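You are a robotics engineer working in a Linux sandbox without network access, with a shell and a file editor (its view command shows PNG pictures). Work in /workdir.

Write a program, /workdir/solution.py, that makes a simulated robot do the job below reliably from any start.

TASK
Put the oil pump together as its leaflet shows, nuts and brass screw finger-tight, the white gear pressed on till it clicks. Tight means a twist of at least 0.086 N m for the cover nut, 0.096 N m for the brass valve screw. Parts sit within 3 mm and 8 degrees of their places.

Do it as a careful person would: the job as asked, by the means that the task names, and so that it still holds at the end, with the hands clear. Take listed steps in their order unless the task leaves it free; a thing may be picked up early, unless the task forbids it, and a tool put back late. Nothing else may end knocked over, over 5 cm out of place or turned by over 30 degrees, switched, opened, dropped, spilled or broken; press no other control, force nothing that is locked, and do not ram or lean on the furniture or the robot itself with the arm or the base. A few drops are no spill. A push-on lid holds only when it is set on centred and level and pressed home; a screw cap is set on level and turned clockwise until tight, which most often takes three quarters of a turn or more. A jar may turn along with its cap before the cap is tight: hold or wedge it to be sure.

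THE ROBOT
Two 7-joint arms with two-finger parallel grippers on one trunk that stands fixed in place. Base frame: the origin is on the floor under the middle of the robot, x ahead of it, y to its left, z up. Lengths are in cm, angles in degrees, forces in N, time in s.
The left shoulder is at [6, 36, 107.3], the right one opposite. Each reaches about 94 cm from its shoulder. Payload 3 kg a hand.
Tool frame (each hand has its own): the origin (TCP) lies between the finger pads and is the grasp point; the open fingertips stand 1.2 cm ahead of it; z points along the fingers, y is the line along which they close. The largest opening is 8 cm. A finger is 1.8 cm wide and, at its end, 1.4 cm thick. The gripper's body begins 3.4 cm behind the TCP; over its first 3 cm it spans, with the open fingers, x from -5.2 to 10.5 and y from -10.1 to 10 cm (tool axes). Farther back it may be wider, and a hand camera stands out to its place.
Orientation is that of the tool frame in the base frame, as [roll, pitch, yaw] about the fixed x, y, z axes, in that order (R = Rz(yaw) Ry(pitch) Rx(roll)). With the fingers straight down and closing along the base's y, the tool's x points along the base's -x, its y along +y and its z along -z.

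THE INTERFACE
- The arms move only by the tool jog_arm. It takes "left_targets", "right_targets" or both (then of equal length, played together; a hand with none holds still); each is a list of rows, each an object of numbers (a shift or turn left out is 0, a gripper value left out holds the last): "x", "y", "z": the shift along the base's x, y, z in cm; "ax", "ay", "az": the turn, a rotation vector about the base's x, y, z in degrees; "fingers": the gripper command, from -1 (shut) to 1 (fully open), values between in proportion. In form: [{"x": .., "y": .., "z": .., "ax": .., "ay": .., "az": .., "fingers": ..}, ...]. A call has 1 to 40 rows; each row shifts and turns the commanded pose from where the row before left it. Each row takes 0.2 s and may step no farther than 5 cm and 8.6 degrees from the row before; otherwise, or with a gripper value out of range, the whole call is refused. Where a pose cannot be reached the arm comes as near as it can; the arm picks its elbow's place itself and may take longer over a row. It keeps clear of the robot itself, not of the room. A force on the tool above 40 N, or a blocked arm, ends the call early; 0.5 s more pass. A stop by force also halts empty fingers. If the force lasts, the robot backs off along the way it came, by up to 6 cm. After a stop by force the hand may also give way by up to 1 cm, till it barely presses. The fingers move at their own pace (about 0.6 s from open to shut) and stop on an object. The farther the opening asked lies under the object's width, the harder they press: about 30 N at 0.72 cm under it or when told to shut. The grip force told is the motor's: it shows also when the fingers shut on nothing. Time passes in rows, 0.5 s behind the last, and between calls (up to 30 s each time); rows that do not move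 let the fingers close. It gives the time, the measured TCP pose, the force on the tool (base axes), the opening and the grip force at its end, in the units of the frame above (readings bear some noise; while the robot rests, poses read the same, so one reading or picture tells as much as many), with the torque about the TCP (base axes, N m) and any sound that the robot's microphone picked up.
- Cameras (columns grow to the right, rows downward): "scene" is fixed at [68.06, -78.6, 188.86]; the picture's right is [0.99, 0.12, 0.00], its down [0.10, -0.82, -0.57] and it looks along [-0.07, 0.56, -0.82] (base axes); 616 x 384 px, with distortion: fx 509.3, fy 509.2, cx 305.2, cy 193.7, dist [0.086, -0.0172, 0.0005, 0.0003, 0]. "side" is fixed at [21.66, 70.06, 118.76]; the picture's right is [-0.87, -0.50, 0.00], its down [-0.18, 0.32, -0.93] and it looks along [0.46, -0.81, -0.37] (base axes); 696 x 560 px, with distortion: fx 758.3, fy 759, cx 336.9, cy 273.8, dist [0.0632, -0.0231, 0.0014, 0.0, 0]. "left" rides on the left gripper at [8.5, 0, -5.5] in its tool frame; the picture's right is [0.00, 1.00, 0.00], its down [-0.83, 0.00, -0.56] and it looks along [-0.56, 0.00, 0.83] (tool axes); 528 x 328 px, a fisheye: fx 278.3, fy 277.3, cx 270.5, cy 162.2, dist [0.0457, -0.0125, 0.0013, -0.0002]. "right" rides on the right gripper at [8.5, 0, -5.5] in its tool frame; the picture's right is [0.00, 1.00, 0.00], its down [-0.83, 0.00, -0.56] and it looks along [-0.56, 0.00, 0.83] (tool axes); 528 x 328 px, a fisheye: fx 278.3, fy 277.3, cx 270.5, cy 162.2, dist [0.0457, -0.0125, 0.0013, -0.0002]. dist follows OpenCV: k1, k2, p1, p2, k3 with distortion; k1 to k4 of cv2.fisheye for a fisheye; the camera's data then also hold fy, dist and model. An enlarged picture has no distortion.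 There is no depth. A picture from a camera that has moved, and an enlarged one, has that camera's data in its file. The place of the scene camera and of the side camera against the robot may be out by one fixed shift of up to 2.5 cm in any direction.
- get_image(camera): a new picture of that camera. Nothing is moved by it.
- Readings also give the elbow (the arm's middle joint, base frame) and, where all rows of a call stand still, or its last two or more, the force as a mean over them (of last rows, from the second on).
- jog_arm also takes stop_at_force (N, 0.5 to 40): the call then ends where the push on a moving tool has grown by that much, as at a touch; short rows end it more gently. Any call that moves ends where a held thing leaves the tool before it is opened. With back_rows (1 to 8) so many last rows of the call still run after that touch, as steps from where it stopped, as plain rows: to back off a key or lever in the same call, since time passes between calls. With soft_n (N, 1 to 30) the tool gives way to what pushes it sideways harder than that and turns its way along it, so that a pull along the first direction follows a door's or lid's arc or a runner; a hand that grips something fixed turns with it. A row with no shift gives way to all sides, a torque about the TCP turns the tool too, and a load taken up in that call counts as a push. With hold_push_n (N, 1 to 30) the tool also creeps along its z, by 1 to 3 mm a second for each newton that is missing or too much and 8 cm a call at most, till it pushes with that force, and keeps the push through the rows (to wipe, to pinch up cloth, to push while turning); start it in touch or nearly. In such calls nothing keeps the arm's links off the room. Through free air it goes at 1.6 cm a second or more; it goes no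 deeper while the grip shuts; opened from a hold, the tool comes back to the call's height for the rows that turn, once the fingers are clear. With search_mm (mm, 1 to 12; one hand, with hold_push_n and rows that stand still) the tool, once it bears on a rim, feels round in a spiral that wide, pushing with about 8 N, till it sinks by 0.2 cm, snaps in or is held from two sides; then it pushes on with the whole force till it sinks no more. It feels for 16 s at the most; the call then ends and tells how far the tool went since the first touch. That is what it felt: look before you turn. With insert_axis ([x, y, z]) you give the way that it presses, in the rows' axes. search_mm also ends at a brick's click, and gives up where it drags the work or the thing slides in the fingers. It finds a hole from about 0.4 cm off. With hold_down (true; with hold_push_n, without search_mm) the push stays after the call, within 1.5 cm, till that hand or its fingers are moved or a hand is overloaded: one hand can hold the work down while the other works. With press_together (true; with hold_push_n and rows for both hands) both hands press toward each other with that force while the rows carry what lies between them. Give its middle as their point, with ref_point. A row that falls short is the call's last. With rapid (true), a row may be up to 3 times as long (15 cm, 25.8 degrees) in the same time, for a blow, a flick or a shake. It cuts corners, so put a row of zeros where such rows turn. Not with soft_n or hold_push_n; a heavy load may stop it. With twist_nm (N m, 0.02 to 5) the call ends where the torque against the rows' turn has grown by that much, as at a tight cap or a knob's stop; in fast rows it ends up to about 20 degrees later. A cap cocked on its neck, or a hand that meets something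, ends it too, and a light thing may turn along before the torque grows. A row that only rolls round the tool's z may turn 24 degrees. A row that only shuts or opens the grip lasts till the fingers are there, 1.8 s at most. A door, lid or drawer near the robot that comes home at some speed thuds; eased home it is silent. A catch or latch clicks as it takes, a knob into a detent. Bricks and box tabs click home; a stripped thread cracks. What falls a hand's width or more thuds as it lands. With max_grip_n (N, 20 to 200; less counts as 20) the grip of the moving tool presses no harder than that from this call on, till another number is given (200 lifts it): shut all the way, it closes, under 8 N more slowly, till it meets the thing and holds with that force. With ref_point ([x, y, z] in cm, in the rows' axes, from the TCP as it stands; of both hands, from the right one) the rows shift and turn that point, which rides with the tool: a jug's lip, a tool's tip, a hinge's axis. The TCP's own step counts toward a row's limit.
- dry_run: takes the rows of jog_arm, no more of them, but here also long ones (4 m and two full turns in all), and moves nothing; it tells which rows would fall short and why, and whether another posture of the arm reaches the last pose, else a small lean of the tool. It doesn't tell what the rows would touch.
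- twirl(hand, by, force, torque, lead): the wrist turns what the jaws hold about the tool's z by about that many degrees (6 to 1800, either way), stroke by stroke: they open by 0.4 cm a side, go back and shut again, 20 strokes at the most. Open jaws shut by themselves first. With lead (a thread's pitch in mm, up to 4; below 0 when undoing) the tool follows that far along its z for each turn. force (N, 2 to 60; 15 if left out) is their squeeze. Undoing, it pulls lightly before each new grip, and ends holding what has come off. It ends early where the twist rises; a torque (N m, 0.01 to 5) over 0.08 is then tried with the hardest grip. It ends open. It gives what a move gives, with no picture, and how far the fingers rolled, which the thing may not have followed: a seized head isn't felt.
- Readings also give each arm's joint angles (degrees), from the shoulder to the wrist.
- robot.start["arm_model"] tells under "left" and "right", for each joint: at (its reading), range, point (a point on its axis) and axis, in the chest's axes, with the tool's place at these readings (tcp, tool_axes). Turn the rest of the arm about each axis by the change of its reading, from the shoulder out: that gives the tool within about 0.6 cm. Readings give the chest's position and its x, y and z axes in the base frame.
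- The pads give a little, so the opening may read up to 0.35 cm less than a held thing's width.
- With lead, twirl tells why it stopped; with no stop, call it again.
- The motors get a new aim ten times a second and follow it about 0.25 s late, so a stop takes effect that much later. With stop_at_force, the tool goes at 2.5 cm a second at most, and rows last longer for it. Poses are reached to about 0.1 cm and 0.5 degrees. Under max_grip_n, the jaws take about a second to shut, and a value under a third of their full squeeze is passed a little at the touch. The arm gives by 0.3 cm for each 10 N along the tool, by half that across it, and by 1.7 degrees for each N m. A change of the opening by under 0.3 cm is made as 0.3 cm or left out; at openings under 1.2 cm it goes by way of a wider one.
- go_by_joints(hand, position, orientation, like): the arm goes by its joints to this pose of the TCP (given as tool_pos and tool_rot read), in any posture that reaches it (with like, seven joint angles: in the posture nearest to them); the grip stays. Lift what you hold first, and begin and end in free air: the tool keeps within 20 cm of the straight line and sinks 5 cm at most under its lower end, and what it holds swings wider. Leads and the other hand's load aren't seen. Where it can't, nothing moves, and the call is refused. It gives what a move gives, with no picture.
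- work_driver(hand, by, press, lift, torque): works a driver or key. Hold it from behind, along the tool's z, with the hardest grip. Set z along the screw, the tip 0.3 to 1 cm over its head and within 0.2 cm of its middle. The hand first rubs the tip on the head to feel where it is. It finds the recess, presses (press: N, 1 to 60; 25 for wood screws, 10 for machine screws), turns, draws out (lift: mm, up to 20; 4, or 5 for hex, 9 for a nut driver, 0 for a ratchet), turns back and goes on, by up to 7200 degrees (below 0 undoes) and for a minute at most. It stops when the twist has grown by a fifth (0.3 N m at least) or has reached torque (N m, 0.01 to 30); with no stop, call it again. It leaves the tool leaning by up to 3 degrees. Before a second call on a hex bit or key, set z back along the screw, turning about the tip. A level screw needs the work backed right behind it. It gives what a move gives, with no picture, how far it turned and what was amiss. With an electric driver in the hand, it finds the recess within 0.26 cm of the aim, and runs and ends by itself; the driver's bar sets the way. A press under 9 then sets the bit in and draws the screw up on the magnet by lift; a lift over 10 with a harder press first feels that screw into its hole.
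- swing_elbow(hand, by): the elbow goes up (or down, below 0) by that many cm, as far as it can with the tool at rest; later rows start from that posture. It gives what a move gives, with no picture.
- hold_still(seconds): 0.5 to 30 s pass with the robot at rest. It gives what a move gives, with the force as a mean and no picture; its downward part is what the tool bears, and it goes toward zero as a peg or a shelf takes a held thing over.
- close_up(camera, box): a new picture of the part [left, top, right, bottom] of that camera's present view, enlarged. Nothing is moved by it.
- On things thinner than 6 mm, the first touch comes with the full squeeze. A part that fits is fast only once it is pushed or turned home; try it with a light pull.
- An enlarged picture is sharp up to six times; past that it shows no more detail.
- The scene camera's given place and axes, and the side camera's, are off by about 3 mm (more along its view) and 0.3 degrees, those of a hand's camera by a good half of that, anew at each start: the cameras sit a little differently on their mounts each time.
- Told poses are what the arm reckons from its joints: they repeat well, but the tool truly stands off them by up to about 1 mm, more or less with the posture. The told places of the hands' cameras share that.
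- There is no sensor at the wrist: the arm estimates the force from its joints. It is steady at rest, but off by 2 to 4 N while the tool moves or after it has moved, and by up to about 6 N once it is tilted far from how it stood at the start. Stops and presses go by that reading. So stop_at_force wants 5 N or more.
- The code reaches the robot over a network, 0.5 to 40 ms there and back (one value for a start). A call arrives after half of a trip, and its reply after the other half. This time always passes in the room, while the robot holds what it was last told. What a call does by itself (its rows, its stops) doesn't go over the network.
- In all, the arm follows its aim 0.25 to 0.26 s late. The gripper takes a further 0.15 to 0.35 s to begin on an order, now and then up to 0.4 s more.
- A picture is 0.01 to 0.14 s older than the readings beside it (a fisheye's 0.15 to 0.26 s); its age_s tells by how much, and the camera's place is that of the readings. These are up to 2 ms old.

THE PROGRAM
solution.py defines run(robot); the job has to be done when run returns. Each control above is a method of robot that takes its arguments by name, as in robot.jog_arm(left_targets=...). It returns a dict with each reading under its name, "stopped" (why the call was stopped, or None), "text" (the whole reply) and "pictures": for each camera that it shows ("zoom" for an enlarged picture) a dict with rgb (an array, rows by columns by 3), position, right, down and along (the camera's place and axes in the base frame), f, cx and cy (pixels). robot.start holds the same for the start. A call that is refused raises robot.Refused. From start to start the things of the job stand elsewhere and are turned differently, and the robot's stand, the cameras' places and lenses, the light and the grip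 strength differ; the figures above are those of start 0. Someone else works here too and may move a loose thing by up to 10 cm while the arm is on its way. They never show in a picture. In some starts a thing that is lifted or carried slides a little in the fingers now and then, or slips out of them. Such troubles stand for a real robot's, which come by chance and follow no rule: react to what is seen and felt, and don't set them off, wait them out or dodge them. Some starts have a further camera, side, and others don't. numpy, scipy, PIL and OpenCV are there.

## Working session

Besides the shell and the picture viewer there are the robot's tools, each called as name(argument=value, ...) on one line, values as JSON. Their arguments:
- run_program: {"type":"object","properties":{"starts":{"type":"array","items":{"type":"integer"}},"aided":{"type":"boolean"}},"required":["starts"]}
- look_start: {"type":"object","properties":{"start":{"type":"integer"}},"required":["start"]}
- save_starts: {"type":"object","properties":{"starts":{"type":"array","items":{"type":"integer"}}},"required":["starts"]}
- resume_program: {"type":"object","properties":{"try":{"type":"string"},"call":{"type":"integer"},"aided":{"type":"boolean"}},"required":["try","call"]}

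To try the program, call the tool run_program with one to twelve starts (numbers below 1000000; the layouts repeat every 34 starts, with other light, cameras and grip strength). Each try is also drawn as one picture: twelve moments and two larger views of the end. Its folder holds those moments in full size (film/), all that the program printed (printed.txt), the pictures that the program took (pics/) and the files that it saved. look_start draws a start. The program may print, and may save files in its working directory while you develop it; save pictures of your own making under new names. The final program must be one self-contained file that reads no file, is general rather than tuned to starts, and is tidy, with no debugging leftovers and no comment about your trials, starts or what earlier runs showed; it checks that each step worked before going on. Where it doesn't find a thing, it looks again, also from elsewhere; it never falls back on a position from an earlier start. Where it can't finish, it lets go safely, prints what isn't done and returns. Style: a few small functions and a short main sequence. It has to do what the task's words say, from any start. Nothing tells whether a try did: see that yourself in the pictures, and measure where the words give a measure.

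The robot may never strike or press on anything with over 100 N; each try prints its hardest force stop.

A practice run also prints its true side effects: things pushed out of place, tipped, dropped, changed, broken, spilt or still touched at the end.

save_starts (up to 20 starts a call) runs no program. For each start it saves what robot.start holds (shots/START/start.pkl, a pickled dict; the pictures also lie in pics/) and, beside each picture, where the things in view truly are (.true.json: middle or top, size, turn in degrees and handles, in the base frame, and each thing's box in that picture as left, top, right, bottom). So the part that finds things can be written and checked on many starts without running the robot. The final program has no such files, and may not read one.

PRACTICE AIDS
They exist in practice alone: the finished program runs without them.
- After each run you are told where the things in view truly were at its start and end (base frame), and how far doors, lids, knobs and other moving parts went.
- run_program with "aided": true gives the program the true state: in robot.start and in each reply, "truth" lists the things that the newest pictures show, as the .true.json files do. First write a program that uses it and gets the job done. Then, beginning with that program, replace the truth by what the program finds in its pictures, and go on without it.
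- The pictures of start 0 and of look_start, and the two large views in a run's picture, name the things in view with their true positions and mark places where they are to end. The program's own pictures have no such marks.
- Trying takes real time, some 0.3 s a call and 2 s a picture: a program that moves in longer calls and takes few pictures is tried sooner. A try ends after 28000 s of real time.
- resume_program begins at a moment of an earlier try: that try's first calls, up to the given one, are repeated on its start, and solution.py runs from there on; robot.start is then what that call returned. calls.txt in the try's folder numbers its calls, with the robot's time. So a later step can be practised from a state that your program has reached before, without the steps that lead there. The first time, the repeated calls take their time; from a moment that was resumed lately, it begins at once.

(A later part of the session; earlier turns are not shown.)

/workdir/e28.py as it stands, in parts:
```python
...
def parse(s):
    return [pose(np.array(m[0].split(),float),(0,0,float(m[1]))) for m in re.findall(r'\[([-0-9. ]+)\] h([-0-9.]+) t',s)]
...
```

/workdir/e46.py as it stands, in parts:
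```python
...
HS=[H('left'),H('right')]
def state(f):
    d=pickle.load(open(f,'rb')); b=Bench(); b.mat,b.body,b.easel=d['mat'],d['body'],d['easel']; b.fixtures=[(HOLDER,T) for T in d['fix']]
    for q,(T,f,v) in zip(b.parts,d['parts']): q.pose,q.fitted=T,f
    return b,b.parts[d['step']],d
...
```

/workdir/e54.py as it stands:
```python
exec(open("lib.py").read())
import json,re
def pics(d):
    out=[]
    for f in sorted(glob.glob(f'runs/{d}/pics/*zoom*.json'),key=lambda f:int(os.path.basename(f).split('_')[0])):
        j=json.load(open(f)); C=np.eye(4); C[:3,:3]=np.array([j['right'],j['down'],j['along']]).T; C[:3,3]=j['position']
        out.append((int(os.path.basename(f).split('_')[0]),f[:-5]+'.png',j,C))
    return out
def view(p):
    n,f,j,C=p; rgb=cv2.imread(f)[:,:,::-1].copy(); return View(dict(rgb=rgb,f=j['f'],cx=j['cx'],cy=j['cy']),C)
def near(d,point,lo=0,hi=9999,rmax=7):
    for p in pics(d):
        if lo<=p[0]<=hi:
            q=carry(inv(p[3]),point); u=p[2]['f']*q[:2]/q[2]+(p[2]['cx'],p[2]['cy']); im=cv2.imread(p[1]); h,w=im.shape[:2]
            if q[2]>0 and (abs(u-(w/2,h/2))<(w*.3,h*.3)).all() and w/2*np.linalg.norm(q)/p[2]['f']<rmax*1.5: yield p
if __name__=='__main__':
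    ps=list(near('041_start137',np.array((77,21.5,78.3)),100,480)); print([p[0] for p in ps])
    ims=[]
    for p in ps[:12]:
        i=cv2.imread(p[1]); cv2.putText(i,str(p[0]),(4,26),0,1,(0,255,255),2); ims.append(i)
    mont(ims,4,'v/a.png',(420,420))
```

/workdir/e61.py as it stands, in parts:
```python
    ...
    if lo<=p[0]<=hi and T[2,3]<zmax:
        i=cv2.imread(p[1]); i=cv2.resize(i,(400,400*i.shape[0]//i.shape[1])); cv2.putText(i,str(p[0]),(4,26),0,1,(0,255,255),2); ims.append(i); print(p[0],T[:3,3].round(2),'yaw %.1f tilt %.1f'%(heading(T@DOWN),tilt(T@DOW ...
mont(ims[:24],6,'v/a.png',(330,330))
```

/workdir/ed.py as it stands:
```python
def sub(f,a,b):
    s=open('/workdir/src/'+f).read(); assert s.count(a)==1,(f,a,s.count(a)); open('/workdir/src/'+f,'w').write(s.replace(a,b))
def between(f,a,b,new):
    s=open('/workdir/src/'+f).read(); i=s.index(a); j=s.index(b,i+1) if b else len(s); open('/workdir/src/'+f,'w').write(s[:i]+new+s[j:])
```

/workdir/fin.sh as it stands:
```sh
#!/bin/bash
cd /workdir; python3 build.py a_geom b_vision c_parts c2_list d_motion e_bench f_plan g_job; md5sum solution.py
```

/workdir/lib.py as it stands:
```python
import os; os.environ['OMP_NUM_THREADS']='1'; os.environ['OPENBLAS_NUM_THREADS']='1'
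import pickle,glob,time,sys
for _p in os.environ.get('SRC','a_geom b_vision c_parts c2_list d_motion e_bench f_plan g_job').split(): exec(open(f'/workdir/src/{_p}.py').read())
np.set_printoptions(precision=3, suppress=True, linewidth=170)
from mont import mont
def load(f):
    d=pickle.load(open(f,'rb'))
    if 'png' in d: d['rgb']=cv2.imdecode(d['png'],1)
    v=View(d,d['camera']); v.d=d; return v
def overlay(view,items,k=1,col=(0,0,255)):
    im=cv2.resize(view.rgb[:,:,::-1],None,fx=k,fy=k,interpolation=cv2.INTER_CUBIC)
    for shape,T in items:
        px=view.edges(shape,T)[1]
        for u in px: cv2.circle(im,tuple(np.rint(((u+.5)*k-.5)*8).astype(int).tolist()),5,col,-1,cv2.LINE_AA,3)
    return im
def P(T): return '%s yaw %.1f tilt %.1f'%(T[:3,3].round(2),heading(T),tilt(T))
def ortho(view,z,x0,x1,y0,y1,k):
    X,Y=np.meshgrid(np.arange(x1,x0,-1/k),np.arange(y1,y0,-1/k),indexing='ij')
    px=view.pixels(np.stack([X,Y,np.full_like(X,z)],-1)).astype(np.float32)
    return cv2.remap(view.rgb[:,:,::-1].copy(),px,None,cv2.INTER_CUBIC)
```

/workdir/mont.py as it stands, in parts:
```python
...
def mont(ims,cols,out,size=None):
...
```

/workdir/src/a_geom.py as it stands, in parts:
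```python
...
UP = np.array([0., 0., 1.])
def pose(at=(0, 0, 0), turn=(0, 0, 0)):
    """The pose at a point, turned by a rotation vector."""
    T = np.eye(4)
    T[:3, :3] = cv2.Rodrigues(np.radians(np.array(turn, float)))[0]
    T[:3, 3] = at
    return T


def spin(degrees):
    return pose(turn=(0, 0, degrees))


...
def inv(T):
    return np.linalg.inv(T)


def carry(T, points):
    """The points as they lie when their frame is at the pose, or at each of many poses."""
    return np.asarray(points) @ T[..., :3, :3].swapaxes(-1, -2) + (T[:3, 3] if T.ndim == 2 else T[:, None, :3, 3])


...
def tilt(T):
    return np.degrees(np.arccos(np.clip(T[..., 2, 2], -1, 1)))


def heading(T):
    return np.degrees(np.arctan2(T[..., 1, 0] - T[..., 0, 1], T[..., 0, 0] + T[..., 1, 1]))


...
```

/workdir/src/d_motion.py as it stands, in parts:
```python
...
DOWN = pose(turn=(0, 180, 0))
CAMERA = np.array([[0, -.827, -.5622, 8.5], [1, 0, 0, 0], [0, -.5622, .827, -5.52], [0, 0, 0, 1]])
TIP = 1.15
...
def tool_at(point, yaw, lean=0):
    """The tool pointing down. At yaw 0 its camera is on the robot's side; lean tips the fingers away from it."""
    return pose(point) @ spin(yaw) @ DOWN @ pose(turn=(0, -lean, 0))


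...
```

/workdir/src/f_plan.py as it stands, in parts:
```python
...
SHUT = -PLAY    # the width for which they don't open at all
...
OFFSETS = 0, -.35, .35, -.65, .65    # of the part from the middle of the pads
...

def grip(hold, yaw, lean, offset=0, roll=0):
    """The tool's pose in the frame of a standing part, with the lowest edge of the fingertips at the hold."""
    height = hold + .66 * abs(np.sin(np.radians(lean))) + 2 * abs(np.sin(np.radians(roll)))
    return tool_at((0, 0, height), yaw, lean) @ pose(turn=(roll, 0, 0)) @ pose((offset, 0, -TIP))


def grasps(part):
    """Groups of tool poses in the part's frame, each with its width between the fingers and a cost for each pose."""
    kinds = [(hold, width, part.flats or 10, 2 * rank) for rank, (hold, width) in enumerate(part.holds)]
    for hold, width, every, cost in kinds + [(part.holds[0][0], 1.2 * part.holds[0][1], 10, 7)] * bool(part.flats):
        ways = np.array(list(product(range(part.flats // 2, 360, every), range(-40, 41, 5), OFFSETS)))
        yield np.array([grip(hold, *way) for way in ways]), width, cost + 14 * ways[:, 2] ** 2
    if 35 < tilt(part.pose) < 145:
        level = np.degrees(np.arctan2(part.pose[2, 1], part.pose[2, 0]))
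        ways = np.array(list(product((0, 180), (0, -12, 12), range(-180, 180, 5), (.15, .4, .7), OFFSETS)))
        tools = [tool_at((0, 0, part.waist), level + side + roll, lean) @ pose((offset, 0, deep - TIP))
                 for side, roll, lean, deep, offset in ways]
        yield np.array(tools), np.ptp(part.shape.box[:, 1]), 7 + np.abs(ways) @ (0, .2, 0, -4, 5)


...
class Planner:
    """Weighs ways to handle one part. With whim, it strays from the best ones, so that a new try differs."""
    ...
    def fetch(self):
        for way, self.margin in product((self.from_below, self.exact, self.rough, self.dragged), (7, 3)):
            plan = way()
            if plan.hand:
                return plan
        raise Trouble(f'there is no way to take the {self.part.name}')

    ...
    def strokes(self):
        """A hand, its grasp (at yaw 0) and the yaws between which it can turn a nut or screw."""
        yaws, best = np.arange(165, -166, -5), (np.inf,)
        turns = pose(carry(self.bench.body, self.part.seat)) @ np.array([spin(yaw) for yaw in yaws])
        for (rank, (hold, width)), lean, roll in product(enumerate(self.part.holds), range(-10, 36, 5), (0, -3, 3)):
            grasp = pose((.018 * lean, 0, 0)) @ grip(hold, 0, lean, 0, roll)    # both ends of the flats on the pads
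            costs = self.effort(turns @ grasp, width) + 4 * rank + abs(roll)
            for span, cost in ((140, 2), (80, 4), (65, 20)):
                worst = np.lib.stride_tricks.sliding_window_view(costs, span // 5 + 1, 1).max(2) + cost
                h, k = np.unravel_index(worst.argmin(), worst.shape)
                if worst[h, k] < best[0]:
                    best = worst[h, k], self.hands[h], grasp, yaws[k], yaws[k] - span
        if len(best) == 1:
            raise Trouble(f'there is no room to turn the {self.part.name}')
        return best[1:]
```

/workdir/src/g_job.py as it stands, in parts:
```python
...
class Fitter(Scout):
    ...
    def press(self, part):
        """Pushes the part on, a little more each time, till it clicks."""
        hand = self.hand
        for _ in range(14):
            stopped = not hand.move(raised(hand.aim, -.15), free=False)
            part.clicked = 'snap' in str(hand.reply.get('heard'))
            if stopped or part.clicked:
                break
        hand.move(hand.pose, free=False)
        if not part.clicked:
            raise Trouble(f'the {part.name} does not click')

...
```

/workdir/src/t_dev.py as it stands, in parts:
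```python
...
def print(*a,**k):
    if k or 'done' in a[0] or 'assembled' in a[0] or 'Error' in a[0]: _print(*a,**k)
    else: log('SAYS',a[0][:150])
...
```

```bash
cd /workdir && rm -rf src_old8 && cp -r src src_old8 && python3 - <<'E'
from ed import *
between('f_plan.py','def grip(hold','    if 35 < tilt(part.pose) < 145:','''def grip(hold, yaw, lean, ahead=0, roll=0):
    """The tool's pose in the frame of a standing part, with the lowest edge of the fingertips at the hold."""
    height = hold + .66 * abs(np.sin(np.radians(lean))) + 2 * abs(np.sin(np.radians(roll)))
    return spin(yaw) @ tool_at((ahead, 0, height), 0, lean) @ pose(turn=(roll, 0, 0)) @ pose((0, 0, -TIP))


def bite(shape, hold, tools):
    """How far in from the fingertips the faces that are held reach; zero if they lie beside the pads."""
    top = min(prism.z1 - prism.bevel[1] for prism in shape.prisms if prism.z0 < hold < prism.z1)
    x, _, z = carry(inv(tools), [top * UP])[:, 0].T
    return (TIP - z) * (np.abs(x) < .7)


def grasps(part):
    """Groups of tool poses in the part's frame, each with its width between the fingers and a cost for each pose."""
    kinds = [(hold, width, part.flats or 10, 2 * rank) for rank, (hold, width) in enumerate(part.holds)]
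    for hold, width, every, cost in kinds + [(part.holds[0][0], 1.2 * part.holds[0][1], 10, 7)] * bool(part.flats):
        ways = np.array(list(product(range(part.flats // 2, 360, every), range(-40, 41, 5), OFFSETS)))
        tools = np.array([grip(hold, *way) for way in ways])
        deep = bite(part.shape, hold, tools)
        costs = cost + 14 * (ways[:, 2] - .012 * ways[:, 1]) ** 2 + 30 * (.35 - deep).clip(0)
        yield tools[deep > .2], width, costs[deep > .2]
''')
sub('f_plan.py',"grasp = pose((.018 * lean, 0, 0)) @ grip(hold, 0, lean, 0, roll)    # both","grasp = grip(hold, 0, lean, .018 * lean, roll)    # both")
E
cat > e63.py <<'E'
exec(open("e46.py").read().split("\nif __name__")[0])
from multiprocessing import Pool
OLD={}
for _p in 'a_geom b_vision c_parts c2_list d_motion e_bench f_plan'.split(): exec(open(f'/workdir/src_old8/{_p}.py').read(),OLD)
newgrasps=grasps
def desc(b,part,G):
    global grasps; grasps=G
    p=Planner(b,part,HS)
    try: pl=p.fetch()
    except Trouble: return 'FAIL',None
    g=pl.grasp; lean=tilt(g@DOWN)
    if tilt(part.pose)>35 or pl.width==SHUT: return 'other %s'%pl.direct,None
    holds=[h for h,w in part.holds if abs(w-pl.width)<.01] or [part.holds[0][0]]
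    bt=bite(part.shape,holds[0],g[None])[0]; tip=carry(g,(0,0,TIP))
    return '%s %s lean %2.0f w%.1f bite %.2f off %.2f cost %.1f m%d'%(pl.hand.side[0],'direct' if pl.direct else 'STAGED',lean,pl.width,bt,np.hypot(*tip[:2]),pl.cost,p.margin),(pl.direct,lean,bt)
def job(D):
    fs=sorted(glob.glob(D+'/state_*.pkl'),key=lambda f:int(f.split('_')[-1][:-4])); out=[]
    for f in fs:
        b,part,d=state(f)
        if part.fitted or part.pose is None: continue
        a,x=desc(b,part,OLD['grasps']); c,y=desc(b,part,newgrasps); out.append((f,part.name,a,c,x,y))
    return out
if __name__=='__main__':
    Ds=sorted(glob.glob('runs/03[1238]_*')+glob.glob('runs/040_*'))
    R=sum(Pool(8).map(job,Ds),[]); print(len(R))
    for f,n,a,c,x,y in R:
        if x is None or y is None:
            if a!=c: print(f[5:],n,'|',a,'|',c)
        elif x[0]!=y[0] or x[2]<.3 or y[2]<.35 or abs(x[1]-y[1])>11: print(f[5:],n,'|',a,'|',c)
    X=np.array([x for *_,x,y in R if x and y]); Y=np.array([y for *_,x,y in R if x and y]); print(X.mean(0),Y.mean(0),X.min(0),Y.min(0),(Y[:,1]>14).mean())
E
time python3 e63.py
```

```text
419
031_start100/state_452.pkl drive gear | r direct lean 25 w5.0 bite 0.29 off 0.00 cost 8.1 m7 | r direct lean 25 w5.0 bite 0.44 off 0.35 cost 8.4 m7
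031_start100/state_534.pkl valve screw | l direct lean 15 w1.9 bite 0.28 off 0.00 cost 9.8 m7 | l direct lean 25 w1.9 bite 0.60 off 0.35 cost 9.6 m7
031_start49/state_162.pkl cover nut | r direct lean 30 w1.3 bite 0.32 off 0.00 cost 9.2 m7 | r direct lean 15 w1.3 bite 0.51 off 0.00 cost 10.4 m7
031_start49/state_466.pkl drive gear | r direct lean 25 w5.0 bite 0.29 off 0.00 cost 8.2 m7 | r direct lean 25 w5.0 bite 0.44 off 0.35 cost 8.4 m7
031_start49/state_560.pkl valve screw | l direct lean 20 w1.9 bite 0.22 off 0.33 cost 11.4 m7 | l direct lean 20 w1.9 bite 0.34 off 0.35 cost 10.9 m7
031_start65/state_659.pkl relief plunger | r direct lean  0 w1.2 bite 0.35 off 0.00 cost 4.0 m7 | r direct lean  0 w1.2 bite 0.35 off 0.00 cost 4.0 m7
032_start104/state_164.pkl cover nut | r direct lean 30 w1.3 bite 0.32 off 0.00 cost 9.1 m7 | r direct lean 15 w1.3 bite 0.51 off 0.00 cost 9.6 m7
032_start104/state_299.pkl cover nut | r direct lean 35 w1.3 bite 0.26 off 0.00 cost 14.2 m7 | r direct lean 35 w1.3 bite 0.46 off 0.35 cost 14.8 m7
032_start105/state_497.pkl relief plunger | r direct lean  0 w1.2 bite 0.35 off 0.00 cost 4.2 m7 | r direct lean  0 w1.2 bite 0.35 off 0.00 cost 4.2 m7
032_start106/state_530.pkl valve screw | l direct lean 10 w1.9 bite 0.34 off 0.00 cost 8.6 m7 | l direct lean 10 w1.9 bite 0.34 off 0.00 cost 9.0 m7
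032_start107/state_478.pkl relief plunger | r direct lean  0 w1.2 bite 0.35 off 0.00 cost 3.8 m7 | r direct lean  0 w1.2 bite 0.35 off 0.00 cost 3.8 m7
033_start110/state_529.pkl valve screw | l direct lean 15 w1.9 bite 0.28 off 0.00 cost 9.0 m7 | l direct lean 20 w1.9 bite 0.64 off 0.35 cost 8.7 m7
033_start112/state_99.pkl inner rotor | l direct lean 35 w2.8 bite 0.27 off 0.00 cost 18.2 m7 | l direct lean 30 w2.3 bite 0.65 off 0.65 cost 13.5 m7
033_start112/state_198.pkl inner rotor | l direct lean 35 w2.8 bite 0.27 off 0.00 cost 18.6 m7 | l direct lean 35 w2.8 bite 0.47 off 0.35 cost 19.0 m7
033_start112/state_410.pkl cover nut | r direct lean 35 w1.3 bite 0.26 off 0.00 cost 15.2 m7 | r direct lean 35 w1.3 bite 0.46 off 0.35 cost 16.2 m7
033_start112/state_494.pkl cover nut | r direct lean 25 w1.3 bite 0.38 off 0.32 cost 15.0 m7 | r direct lean 25 w1.3 bite 0.23 off 0.35 cost 22.3 m7
033_start112/state_679.pkl relief plunger | l direct lean 40 w1.2 bite 0.21 off 0.00 cost 17.4 m7 | l direct lean 40 w1.2 bite 0.44 off 0.35 cost 17.3 m7
033_start113/state_513.pkl valve screw | l direct lean 15 w1.9 bite 0.28 off 0.00 cost 8.9 m7 | l direct lean 20 w1.9 bite 0.64 off 0.35 cost 8.7 m7
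033_start115/state_698.pkl relief plunger | l direct lean 40 w1.2 bite -0.06 off 0.00 cost 17.9 m7 | l direct lean 40 w1.2 bite 0.44 off 0.35 cost 17.4 m3
038_start117/state_224.pkl cover nut | r direct lean 30 w1.3 bite 0.32 off 0.00 cost 8.9 m7 | r direct lean 15 w1.3 bite 0.51 off 0.00 cost 10.5 m7
038_start117/state_512.pkl drive gear | r direct lean 25 w5.0 bite 0.29 off 0.00 cost 8.1 m7 | r direct lean 25 w5.0 bite 0.44 off 0.35 cost 8.4 m7
038_start117/state_772.pkl valve screw | l direct lean 15 w1.9 bite 0.28 off 0.34 cost 11.4 m7 | l direct lean 20 w1.9 bite 0.64 off 0.35 cost 10.2 m7
038_start122/state_576.pkl valve screw | l direct lean 15 w1.9 bite 0.28 off 0.00 cost 9.1 m7 | l direct lean 20 w1.9 bite 0.64 off 0.35 cost 8.8 m7
040_start129/state_302.pkl cover nut | r direct lean 30 w1.6 bite 0.32 off 0.00 cost 16.5 m3 | r direct lean 30 w1.6 bite 0.32 off 0.00 cost 19.2 m3
040_start132/state_183.pkl cover nut | r direct lean 30 w1.3 bite 0.32 off 0.00 cost 7.8 m7 | r direct lean  5 w1.3 bite 0.64 off 0.00 cost 7.9 m7
040_start132/state_660.pkl valve screw | l direct lean 20 w1.9 bite 0.22 off 0.00 cost 10.4 m7 | l direct lean 30 w1.9 bite 0.57 off 0.35 cost 10.5 m7
[0.99  8.196 0.636] [0.99  7.758 0.675] [ 0.     0.    -0.057] [0.    0.    0.234] 0.25773195876288657
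real	7m31.564s
user	14m22.519s
sys	0m21.767s
```

```bash
cd /workdir && sed -i "s|Ds=\[f'041_start{n}'.*|Ds=[f'043_start{n}' for n in range(149,157)]|" e60.py && python3 e60.py && cat > e64.py <<'E'
exec(open("e54.py").read().split("\nif __name__")[0])
ims=[]
for D,pt in(('043_start151',(82,31.5)),('043_start156',(77,21.5))):
    PS=pics(D); first=None
    for p in PS:
        T=p[3]@inv(CAMERA)
        if 130<p[0]<330 and T[2,3]<89.3 and len(ims)<(9 if D[-1]=='1' else 27):
            i=cv2.imread(p[1]); h,w=i.shape[:2]; i=i[int(h*.12):int(h*.88),int(w*.28):int(w*.72)]; i=cv2.resize(i,(220,380),interpolation=cv2.INTER_AREA); i=np.uint8(255*(i/255.)**.6)
            cv2.putText(i,D[-3:]+' '+str(p[0]),(4,22),0,.7,(0,255,255),2); ims.append(i); print(D[-3:],p[0],T[:3,3].round(2),'yaw %.1f tilt %.1f'%(heading(T@DOWN),tilt(T@DOWN)))
mont(ims,9,'v/a.png',(220,380))
E
python3 e64.py
```

```text
149 142 s=0.50 yaw -19 | whole 0 +0.00 | sq 0 +0.00: 39 39 33 27 24 32 37 45 40 33 31 28 28 29 35
149 144 s=0.47 yaw -19 | whole 0 +0.00 | sq 0 +0.00: 29 29 34 27 23 30 34 42 36 35 28 28 26 24 27
149 146 s=0.50 yaw -20 | whole -30 +0.02 | sq -30 +0.02: 40 40 41 28 27 33 34 39 33 31 28 27 29 33 37
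150 159 s=0.55 yaw -0 | whole 0 +0.00 | sq 0 +0.00: 19 17 17 20 24 37 48 51 48 29 19 13 12 15 19
150 161 s=0.56 yaw 0 | whole 0 +0.00 | sq -6 +0.01:  7 11  9 11 26 41 53 51 46 40 30 15 16 14 11
150 163 s=0.53 yaw 0 | whole 6 +0.00 | sq 0 +0.00: 11 10 15 19 27 34 47 53 50 41 27 20 13 10 10
151 154 s=0.52 yaw 0 | whole 0 +0.00 | sq 0 +0.00: 14 14 16 24 32 37 44 53 50 47 36 21 16 15 13
151 157 s=0.52 yaw 0 | whole 0 +0.00 | sq 0 +0.00: 16 18 19 25 30 39 49 63 53 39 32 23 20 17 17
151 159 s=0.52 yaw 0 | whole 0 +0.00 | sq 0 +0.00: 15 13 15 14 27 34 54 56 51 39 20 19 16 16 14
152 152 s=0.49 yaw -0 | whole 0 +0.00 | sq 0 +0.00: 12 11 10 10 13 24 47 55 35 25 14 10 11 10 12
152 154 s=0.47 yaw 0 | whole 0 +0.00 | sq 0 +0.00: 12 14 11  9 14 28 51 62 49 35 23 15  7  9 10
152 156 s=0.57 yaw -0 | whole 0 +0.00 | sq 0 +0.00: 12 13 11 16 24 36 53 59 54 38 21 12 11 10 11
153 248 s=0.52 yaw -0 | whole 6 +0.00 | sq 6 +0.07: 18 19 18 21 27 38 45 51 58 51 33 22 18 15 16
153 250 s=0.51 yaw -1 | whole 6 +0.02 | sq 6 +0.09: 14 13 13 16 24 44 49 44 52 39 22 13 10 11 10
153 252 s=0.50 yaw -1 | whole 6 +0.02 | sq 6 +0.06: 11 12 11 21 28 41 44 53 59 50 29 21 13 11 11
154 184 s=0.47 yaw 20 | whole 0 +0.00 | sq 6 +0.08: 34 31 27 25 25 33 37 46 54 36 25 30 30 35 39
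154 186 s=0.47 yaw 19 | whole 0 +0.00 | sq 6 +0.01: 34 37 33 33 32 36 44 55 56 32 25 22 35 36 35
154 188 s=0.47 yaw 19 | whole 0 +0.00 | sq 6 +0.02: 30 32 36 36 39 39 45 51 53 31 24 18 31 32 34
155 152 s=0.58 yaw -0 | whole 0 +0.00 | sq 0 +0.00: 16  9  8 10 19 29 43 53 43 23 16 15 13 11 15
155 155 s=0.57 yaw -0 | whole 0 +0.00 | sq 0 +0.00: 10  6  6  7 18 35 53 65 51 31 15  8 10  8  9
155 157 s=0.47 yaw -0 | whole -6 +0.00 | sq 0 +0.00:  9 10 11 12 27 43 52 56 39 34 24 18 13 11 10
156 245 s=0.50 yaw 0 | whole 0 +0.00 | sq 0 +0.00: 14 12 14  9 16 25 41 48 28 30 17  9  8  7 17
156 247 s=0.48 yaw 1 | whole 0 +0.00 | sq 0 +0.00: 18 23 20 18 17 21 36 46 30 33 33 23 17 17 24
156 249 s=0.47 yaw 2 | whole 0 +0.00 | sq 0 +0.00: 14 20 17 18 20 25 40 47 38 39 35 18 18 14 13
151 131 [80.5   5.84 81.71] yaw -5.2 tilt 10.6
151 139 [80.51  5.79 83.64] yaw -5.2 tilt 11.0
151 143 [81.79 31.67 85.59] yaw -24.9 tilt 10.2
151 146 [81.76 31.58 85.53] yaw -0.0 tilt 9.7
151 150 [81.84 31.49 81.48] yaw -0.1 tilt 9.4
151 154 [80.59  5.77 88.95] yaw 0.0 tilt 9.9
151 157 [80.53  5.82 87.18] yaw 0.1 tilt 10.9
151 159 [80.54  5.77 86.14] yaw 0.1 tilt 10.5
151 167 [80.55  5.8  85.33] yaw 0.0 tilt 10.5
156 134 [75.56 -4.06 83.79] yaw -44.5 tilt 12.6
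156 138 [76.7  21.58 85.63] yaw 1.7 tilt 9.9
156 141 [76.74 21.51 81.5 ] yaw -0.1 tilt 9.9
156 236 [76.76 21.55 85.62] yaw -9.0 tilt 9.7
156 239 [76.73 21.56 81.5 ] yaw -0.0 tilt 9.5
156 245 [75.43 -4.16 89.17] yaw 0.4 tilt 11.0
156 247 [75.5  -4.16 87.2 ] yaw 1.0 tilt 9.0
156 249 [75.52 -4.15 86.23] yaw 1.9 tilt 9.4
156 257 [75.61 -4.16 85.44] yaw 2.0 tilt 9.0
156 262 [ 73.39 -19.3   81.23] yaw 10.5 tilt 0.6
156 265 [ 73.53 -19.13  77.36] yaw 11.1 tilt 0.4
156 269 [75.66 -4.16 86.88] yaw -9.6 tilt 0.4
156 271 [75.71 -4.2  85.19] yaw -9.6 tilt 1.0
156 274 [75.67 -4.19 84.04] yaw -9.6 tilt 0.4
156 281 [75.69 -4.14 84.35] yaw -9.6 tilt 0.0
156 286 [ 67.64 -26.13  80.65] yaw -7.8 tilt 0.3
156 289 [ 67.69 -26.14  76.73] yaw -7.8 tilt 0.6
156 294 [71.93 -4.27 86.33] yaw 10.0 tilt 0.9
```

View /workdir/v/a.png

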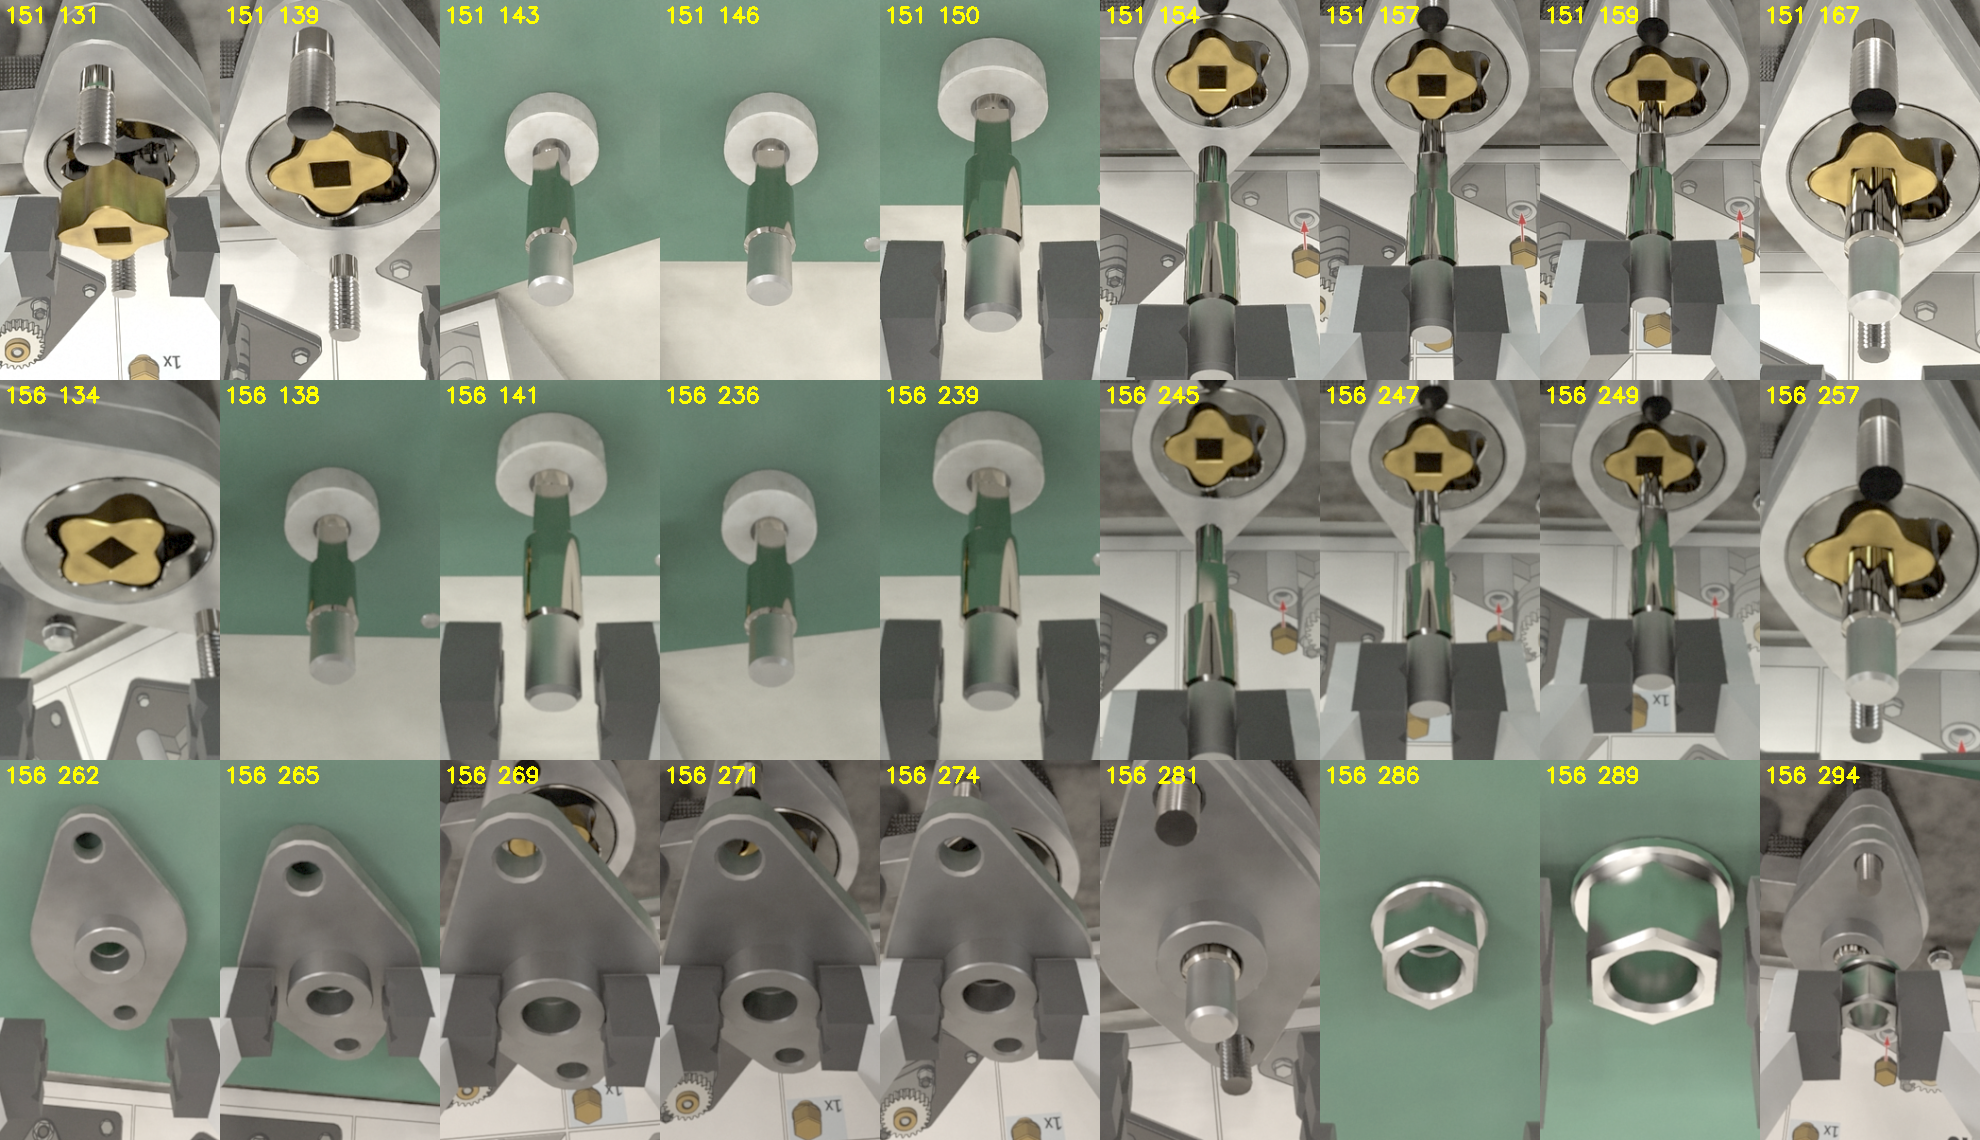

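```bash
cd /workdir && python3 - <<'E'
from ed import *
sub('g_job.py','for _ in range(14):\n            stopped','for _ in range(18):\n            stopped')
E
./fin.sh; awk 'length>120' solution.py; python3 -c "import ast;ast.parse(open('solution.py').read())"; cp solution.py clean_v3.txt; diff clean_v2.txt clean_v3.txt
```

```text
040c354174b69bc98c37791a2a182f55  solution.py
862c862
< def grip(hold, yaw, lean, offset=0, roll=0):
---
> def grip(hold, yaw, lean, ahead=0, roll=0):
865c865,872
<     return tool_at((0, 0, height), yaw, lean) @ pose(turn=(roll, 0, 0)) @ pose((offset, 0, -TIP))
---
>     return spin(yaw) @ tool_at((ahead, 0, height), 0, lean) @ pose(turn=(roll, 0, 0)) @ pose((0, 0, -TIP))
> 
> 
> def bite(shape, hold, tools):
>     """How far in from the fingertips the faces that are held reach; zero if they lie beside the pads."""
>     top = min(prism.z1 - prism.bevel[1] for prism in shape.prisms if prism.z0 < hold < prism.z1)
>     x, _, z = carry(inv(tools), [top * UP])[:, 0].T
>     return (TIP - z) * (np.abs(x) < .7)
873c880,883
<         yield np.array([grip(hold, *way) for way in ways]), width, cost + 14 * ways[:, 2] ** 2
---
>         tools = np.array([grip(hold, *way) for way in ways])
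>         deep = bite(part.shape, hold, tools)
>         costs = cost + 14 * (ways[:, 2] - .012 * ways[:, 1]) ** 2 + 30 * (.35 - deep).clip(0)
>         yield tools[deep > .2], width, costs[deep > .2]
1046c1056
<             grasp = pose((.018 * lean, 0, 0)) @ grip(hold, 0, lean, 0, roll)    # both ends of the flats on the pads
---
>             grasp = grip(hold, 0, lean, .018 * lean, roll)    # both ends of the flats on the pads
1352c1362
<         for _ in range(14):
---
>         for _ in range(18):
```

run_program(starts=[172,178,180,183,185,197,202,234])

```text
start 172: the program ran to its end; ended at 1386 s after 687 calls; force stops 0; side effects: none; picture: runs/044_start172/film.png
truly, at the start (base frame, cm): outer rotor middle [75.5, 19.5, 75.9], turned -176.0 degrees; inner rotor middle [69.4, 9.7, 75.9], turned 161.0 degrees; pump shaft middle [82.0, 31.5, 78.3], turned -90.0 degrees; pump cover middle [75.5, -15.0, 76.0], turned -143.0 degrees; relief plunger middle [84.1, 22.2, 76.1], turned -174.0 degrees; blue relief spring middle [68.2, 21.7, 76.1], turned 107.0 degrees; cover nut middle [78.7, -23.9, 75.7], turned -67.0 degrees; cover nut middle [76.3, -33.2, 74.5], turned -123.0 degrees; white drive gear middle [68.9, -3.9, 75.9], turned -107.0 degrees; brass valve screw middle [91.8, 31.6, 74.9], turned -22.0 degrees
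truly, at the end (base frame, cm): outer rotor middle [78.6, 6.5, 78.5], turned 114.0 degrees; inner rotor middle [78.6, 6.2, 78.5], turned 78.0 degrees; pump shaft middle [78.6, 6.2, 79.5], turned -102.0 degrees; pump cover middle [78.6, 6.2, 80.0], turned -102.0 degrees; relief plunger middle [77.5, 1.4, 77.5], turned 139.0 degrees; blue relief spring middle [77.6, 1.4, 79.3], turned 56.0 degrees; cover nut middle [75.0, 7.0, 80.6], turned -63.0 degrees; cover nut middle [82.1, 5.5, 80.6], turned -113.0 degrees; white drive gear middle [78.6, 6.2, 81.9], turned -117.0 degrees; brass valve screw middle [77.5, 1.3, 81.4], turned -51.0 degrees; bucket tappet middle [53.7, -52.5, 75.1], turned -90.0 degrees; bucket tappet middle [59.5, -52.5, 75.1], turned -90.0 degrees; red exhaust camshaft middle [66.8, -56.5, 77.4], turned -90.0 degrees; camshaft rest middle [71.0, -57.3, 75.5], turned -90.0 degrees; blue inlet camshaft middle [75.2, -56.5, 77.4], turned -90.0 degrees
The oil pump is assembled.

start 178: the program ran to its end; ended at 1180 s after 636 calls; force stops 0; side effects: none; picture: runs/044_start178/film.png
truly, at the start (base frame, cm): outer rotor middle [62.7, 19.5, 75.9], turned -42.0 degrees; inner rotor middle [70.8, 28.4, 74.7], turned -102.0 degrees; pump shaft middle [77.0, 21.5, 78.3], turned -90.0 degrees; pump cover middle [65.4, -18.4, 76.0], turned -179.0 degrees; relief plunger middle [67.6, 3.9, 76.1], turned 23.0 degrees; blue relief spring middle [71.8, 7.9, 76.1], turned 13.0 degrees; cover nut middle [68.0, -41.6, 74.5], turned 125.0 degrees; cover nut middle [66.5, -30.3, 75.7], turned 22.0 degrees; white drive gear middle [75.7, -22.6, 75.9], turned -29.0 degrees; brass valve screw middle [81.1, 20.5, 76.1], turned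 -75.0 degrees; oil pump body middle [75.7, -5.0, 78.2], turned -90.0 degrees; bucket tappet middle [54.5, -62.5, 75.1], turned -90.0 degrees; bucket tappet middle [48.7, -62.5, 75.1], turned -90.0 degrees; red exhaust camshaft middle [61.8, -66.5, 77.4], turned -90.0 degrees; blue inlet camshaft middle [70.2, -66.5, 77.4], turned -90.0 degrees
truly, at the end (base frame, cm): outer rotor middle [75.8, -4.3, 78.5], turned -88.0 degrees; inner rotor middle [75.8, -4.5, 78.5], turned -90.0 degrees; pump shaft middle [75.8, -4.5, 79.5], turned -90.0 degrees; pump cover middle [75.8, -4.5, 80.0], turned -89.0 degrees; relief plunger middle [75.8, -9.5, 77.5], turned -27.0 degrees; blue relief spring middle [75.8, -9.5, 79.3], turned 71.0 degrees; cover nut middle [79.4, -4.5, 80.6], turned 114.0 degrees; cover nut middle [72.2, -4.5, 80.6], turned -5.0 degrees; white drive gear middle [75.8, -4.5, 81.9], turned -24.0 degrees; brass valve screw middle [75.8, -9.5, 81.4], turned -100.0 degrees; bucket tappet middle [48.7, -62.5, 75.1], turned -90.0 degrees; bucket tappet middle [54.5, -62.5, 75.1], turned -90.0 degrees; red exhaust camshaft middle [61.8, -66.5, 77.4], turned -90.0 degrees; blue inlet camshaft middle [70.2, -66.5, 77.4], turned -90.0 degrees; camshaft rest middle [66.0, -67.3, 75.5], turned -90.0 degrees
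The oil pump is assembled.

start 180: the program ran to its end; ended at 1344 s after 745 calls; force stops 0; side effects: none; picture: runs/044_start180/film.png
truly, at the start (base frame, cm): outer rotor middle [77.2, 10.2, 75.9], turned 78.0 degrees; inner rotor middle [83.6, 6.4, 75.9], turned -154.0 degrees; pump shaft middle [82.0, 16.5, 78.3], turned -90.0 degrees; pump cover middle [68.5, -17.5, 76.0], turned -168.0 degrees; relief plunger middle [78.3, 16.7, 76.1], turned 139.0 degrees; blue relief spring middle [77.2, 2.4, 76.1], turned 143.0 degrees; cover nut middle [77.3, -29.5, 75.7], turned -107.0 degrees; cover nut middle [92.5, -37.9, 74.5], turned 91.0 degrees; white drive gear middle [70.5, -27.3, 75.9], turned 104.0 degrees; brass valve screw middle [69.3, 3.0, 76.1], turned -20.0 degrees; oil pump body middle [80.7, -10.0, 78.2], turned -90.0 degrees
truly, at the end (base frame, cm): outer rotor middle [80.9, -9.2, 78.5], turned 52.0 degrees; inner rotor middle [80.9, -9.4, 78.5], turned 177.0 degrees; pump shaft middle [80.9, -9.4, 79.5], turned -92.0 degrees; pump cover middle [80.9, -9.4, 80.0], turned -92.0 degrees; relief plunger middle [80.6, -14.4, 77.5], turned 138.0 degrees; blue relief spring middle [80.6, -14.4, 79.3], turned -157.0 degrees; cover nut middle [77.3, -9.3, 80.6], turned -136.0 degrees; cover nut middle [84.5, -9.6, 80.6], turned 54.0 degrees; white drive gear middle [80.9, -9.4, 81.9], turned 103.0 degrees; brass valve screw middle [80.7, -14.4, 81.4], turned 77.0 degrees; bucket tappet middle [53.7, -67.5, 75.1], turned -90.0 degrees; bucket tappet middle [59.5, -67.5, 75.1], turned -90.0 degrees
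inner rotor: the left hand was stopped: stopped in row 4 (left hand): the held thing left the tool; the commanded pose is now the measured one
The oil pump is assembled.

start 183: the program ran to its end; ended at 1432 s after 784 calls; force stops 0; side effects: none; picture: runs/044_start183/film.png
truly, at the start (base frame, cm): outer rotor middle [72.9, 3.6, 75.9], turned 168.0 degrees; inner rotor middle [80.4, 6.6, 75.9], turned 113.0 degrees; pump shaft middle [82.0, 16.5, 78.3], turned -90.0 degrees; pump cover middle [80.6, -27.2, 76.0], turned 86.0 degrees; relief plunger middle [86.4, 1.5, 76.1], turned 39.0 degrees; blue relief spring middle [74.1, 8.7, 76.1], turned 108.0 degrees; cover nut middle [80.4, -36.3, 75.7], turned 6.0 degrees; cover nut middle [72.2, -20.6, 75.7], turned 74.0 degrees; white drive gear middle [72.7, -43.7, 74.7], turned 139.0 degrees; brass valve screw middle [83.2, 1.9, 76.1], turned 97.0 degrees; oil pump body middle [80.7, -10.0, 78.2], turned -90.0 degrees
truly, at the end (base frame, cm): outer rotor middle [80.8, -9.1, 78.5], turned -162.0 degrees; inner rotor middle [80.9, -9.3, 78.5], turned 90.0 degrees; pump shaft middle [80.9, -9.3, 79.5], turned -88.0 degrees; pump cover middle [80.9, -9.3, 80.0], turned 90.0 degrees; relief plunger middle [80.8, -14.3, 77.5], turned 39.0 degrees; blue relief spring middle [80.8, -14.4, 79.3], turned 107.0 degrees; cover nut middle [77.3, -9.3, 80.6], turned -52.0 degrees; cover nut middle [84.5, -9.3, 80.6], turned 52.0 degrees; white drive gear middle [80.9, -9.3, 81.9], turned 140.0 degrees; brass valve screw middle [80.8, -14.3, 81.4], turned 129.0 degrees; bucket tappet middle [53.7, -67.5, 75.1], turned -90.0 degrees; bucket tappet middle [59.5, -67.5, 75.1], turned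 -90.0 degrees
cover nut: the cover nut is not where it was
drive gear: the right hand was stopped: stopped in row 6 (right hand): the held thing left the tool; the commanded pose is now the measured one
The oil pump is assembled.

start 185: the program ran to its end; ended at 1548 s after 794 calls; force stops 0; side effects: none; picture: runs/044_start185/film.png
truly, at the start (base frame, cm): outer rotor middle [75.0, 24.4, 75.9], turned -55.0 degrees; inner rotor middle [83.4, 25.0, 75.9], turned 39.0 degrees; pump shaft middle [82.0, 31.5, 78.3], turned -90.0 degrees; pump cover middle [69.0, 4.0, 76.0], turned -9.0 degrees; relief plunger middle [75.7, 18.1, 76.1], turned 38.0 degrees; blue relief spring middle [78.4, -7.6, 76.1], turned 11.0 degrees; cover nut middle [69.5, -5.8, 75.7], turned -1.0 degrees; cover nut middle [82.7, -11.6, 75.7], turned -115.0 degrees; white drive gear middle [75.6, -14.0, 75.9], turned -167.0 degrees; brass valve screw middle [86.6, 37.7, 74.9], turned 104.0 degrees
truly, at the end (base frame, cm): outer rotor middle [78.6, 6.7, 78.5], turned -99.0 degrees; inner rotor middle [78.5, 6.4, 78.5], turned -9.0 degrees; pump shaft middle [78.5, 6.5, 79.5], turned -98.0 degrees; pump cover middle [78.5, 6.5, 80.0], turned -99.0 degrees; relief plunger middle [77.8, 1.5, 77.5], turned 169.0 degrees; blue relief spring middle [77.8, 1.5, 79.3], turned 41.0 degrees; cover nut middle [82.1, 5.9, 80.6], turned -31.0 degrees; cover nut middle [75.0, 7.0, 80.6], turned -121.0 degrees; white drive gear middle [78.5, 6.5, 81.9], turned -154.0 degrees; brass valve screw middle [77.8, 1.5, 81.4], turned 21.0 degrees; bucket tappet middle [53.7, -52.5, 75.1], turned -90.0 degrees; bucket tappet middle [59.5, -52.5, 75.1], turned -90.0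 degrees; red exhaust camshaft middle [66.8, -56.5, 77.4], turned -90.0 degrees; camshaft rest middle [71.0, -57.3, 75.5], turned -90.0 degrees; blue inlet camshaft middle [75.2, -56.5, 77.4], turned -90.0 degrees
relief plunger: the left hand was stopped: stopped in row 6 (left hand): the held thing left the tool; the commanded pose is now the measured one
The oil pump is assembled.

start 197: the program ran to its end; ended at 1052 s after 765 calls; force stops 0; side effects: none; picture: runs/044_start197/film.png
truly, at the start (base frame, cm): outer rotor middle [66.3, -15.3, 75.9], turned -177.0 degrees; inner rotor middle [76.9, 5.0, 75.9], turned 88.0 degrees; pump shaft middle [77.0, 16.5, 78.3], turned -90.0 degrees; pump cover middle [72.7, -44.1, 74.8], turned 122.0 degrees; relief plunger middle [67.9, 14.6, 76.1], turned 179.0 degrees; blue relief spring middle [71.7, 14.6, 76.1], turned 112.0 degrees; cover nut middle [78.2, 0.8, 75.7], turned 34.0 degrees; cover nut middle [90.1, -37.1, 74.5], turned -111.0 degrees; white drive gear middle [72.9, -32.9, 75.9], turned -158.0 degrees; brass valve screw middle [73.2, -25.2, 76.1], turned -131.0 degrees; oil pump body middle [75.7, -10.0, 78.2], turned -90.0 degrees
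truly, at the end (base frame, cm): outer rotor middle [75.5, -9.3, 78.5], turned -160.0 degrees; inner rotor middle [75.5, -9.5, 78.5], turned 92.0 degrees; pump shaft middle [75.5, -9.5, 79.5], turned -88.0 degrees; pump cover middle [75.5, -9.5, 80.0], turned 92.0 degrees; relief plunger middle [67.9, 14.6, 76.1], turned 179.0 degrees; blue relief spring middle [71.7, 14.6, 76.1], turned 112.0 degrees; cover nut middle [71.9, -9.6, 80.6], turned -7.0 degrees; cover nut middle [99.8, -36.9, 74.5], turned -109.0 degrees; white drive gear middle [72.9, -32.9, 75.9], turned -158.0 degrees; brass valve screw middle [73.2, -25.2, 76.1], turned -131.0 degrees; bucket tappet middle [48.7, -67.5, 75.1], turned -90.0 degrees; bucket tappet middle [54.5, -67.5, 75.1], turned -90.0 degrees; red exhaust camshaft middle [61.8, -71.5, 77.4], turned -90.0 degrees
cover nut: the cover nut is not where it was
cover nut: there is no way to take the cover nut
cover nut: there is no way to take the cover nut
cover nut: there is no way to take the cover nut
cover nut: there is no way to take the cover nut
cover nut: there is no way to take the cover nut
cover nut: there is no way to take the cover nut
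cover nut: there is no way to take the cover nut
Not done: cover nut, drive gear, relief plunger, relief spring, valve screw

start 202: the program ran to its end; ended at 1402 s after 708 calls; force stops 0; side effects: none; picture: runs/044_start202/film.png
truly, at the start (base frame, cm): outer rotor middle [82.4, -8.0, 75.9], turned -121.0 degrees; inner rotor middle [66.5, 5.8, 75.3], turned 99.0 degrees; pump shaft middle [82.0, 31.5, 78.3], turned -90.0 degrees; pump cover middle [68.9, -22.4, 76.0], turned 158.0 degrees; relief plunger middle [65.8, 27.6, 74.9], turned -36.0 degrees; blue relief spring middle [75.8, 30.9, 76.1], turned -41.0 degrees; cover nut middle [76.3, -9.8, 75.7], turned -47.0 degrees; cover nut middle [71.3, -2.7, 75.7], turned -164.0 degrees; white drive gear middle [79.9, -22.2, 75.9], turned 72.0 degrees; brass valve screw middle [70.9, 37.6, 74.9], turned 132.0 degrees; bucket tappet middle [59.5, -52.5, 75.1], turned -90.0 degrees; red exhaust camshaft middle [66.8, -56.5, 77.4], turned -90.0 degrees; bucket tappet middle [53.7, -52.5, 75.1], turned -90.0 degrees; blue inlet camshaft middle [75.2, -56.5, 77.4], turned -90.0 degrees; camshaft rest middle [71.0, -57.3, 75.5], turned -90.0 degrees
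truly, at the end (base frame, cm): outer rotor middle [78.0, 7.1, 78.5], turned -94.0 degrees; inner rotor middle [78.0, 6.9, 78.5], turned -7.0 degrees; pump shaft middle [78.0, 6.9, 79.5], turned -100.0 degrees; pump cover middle [78.0, 6.9, 80.0], turned 87.0 degrees; relief plunger middle [77.7, 1.9, 77.5], turned -85.0 degrees; blue relief spring middle [77.8, 1.8, 79.3], turned -93.0 degrees; cover nut middle [81.6, 6.7, 80.6], turned -82.0 degrees; cover nut middle [74.4, 7.0, 80.6], turned 156.0 degrees; white drive gear middle [78.0, 6.9, 81.9], turned 81.0 degrees; brass valve screw middle [77.8, 1.9, 81.4], turned -14.0 degrees; bucket tappet middle [53.7, -52.5, 75.1], turned -90.0 degrees; bucket tappet middle [59.5, -52.5, 75.1], turned -90.0 degrees; red exhaust camshaft middle [66.8, -56.5, 77.4], turned -90.0 degrees; camshaft rest middle [71.0, -57.3, 75.5], turned -90.0 degrees; blue inlet camshaft middle [75.2, -56.5, 77.4], turned -90.0 degrees
The oil pump is assembled.

start 234: the program ran to its end; ended at 1754 s after 843 calls; force stops 0; side effects: none; picture: runs/044_start234/film.png
truly, at the start (base frame, cm): outer rotor middle [75.0, 25.1, 75.9], turned -132.0 degrees; inner rotor middle [82.5, 17.1, 75.9], turned 151.0 degrees; pump shaft middle [82.0, 26.5, 78.3], turned -90.0 degrees; pump cover middle [69.0, -1.9, 76.0], turned 23.0 degrees; relief plunger middle [80.7, 21.7, 76.1], turned -80.0 degrees; blue relief spring middle [78.7, 11.1, 76.1], turned 154.0 degrees; cover nut middle [75.7, -16.2, 75.7], turned -168.0 degrees; cover nut middle [65.7, -14.6, 74.7], turned 87.0 degrees; white drive gear middle [70.3, -24.1, 75.9], turned -165.0 degrees; brass valve screw middle [85.9, 35.7, 74.9], turned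 62.0 degrees
truly, at the end (base frame, cm): outer rotor middle [78.9, -0.5, 78.5], turned -176.0 degrees; inner rotor middle [78.8, -0.7, 78.5], turned 74.0 degrees; pump shaft middle [78.8, -0.8, 79.5], turned -104.0 degrees; pump cover middle [78.8, -0.8, 80.0], turned 75.0 degrees; relief plunger middle [77.5, -5.5, 77.5], turned -146.0 degrees; blue relief spring middle [77.5, -5.5, 79.3], turned 117.0 degrees; cover nut middle [75.4, 0.2, 80.6], turned -170.0 degrees; cover nut middle [82.3, -1.7, 80.6], turned 54.0 degrees; white drive gear middle [78.8, -0.8, 81.9], turned -161.0 degrees; brass valve screw middle [77.4, -5.5, 81.4], turned 43.0 degrees; bucket tappet middle [53.7, -57.5, 75.1], turned -90.0 degrees; bucket tappet middle [59.5, -57.5, 75.1], turned -90.0 degrees; red exhaust camshaft middle [66.8, -61.5, 77.4], turned -90.0 degrees
cover nut: the cover nut is not where it was
cover nut: the pump body is not where it was
cover nut: the cover nut is not down on its seat
The oil pump is assembled.
```

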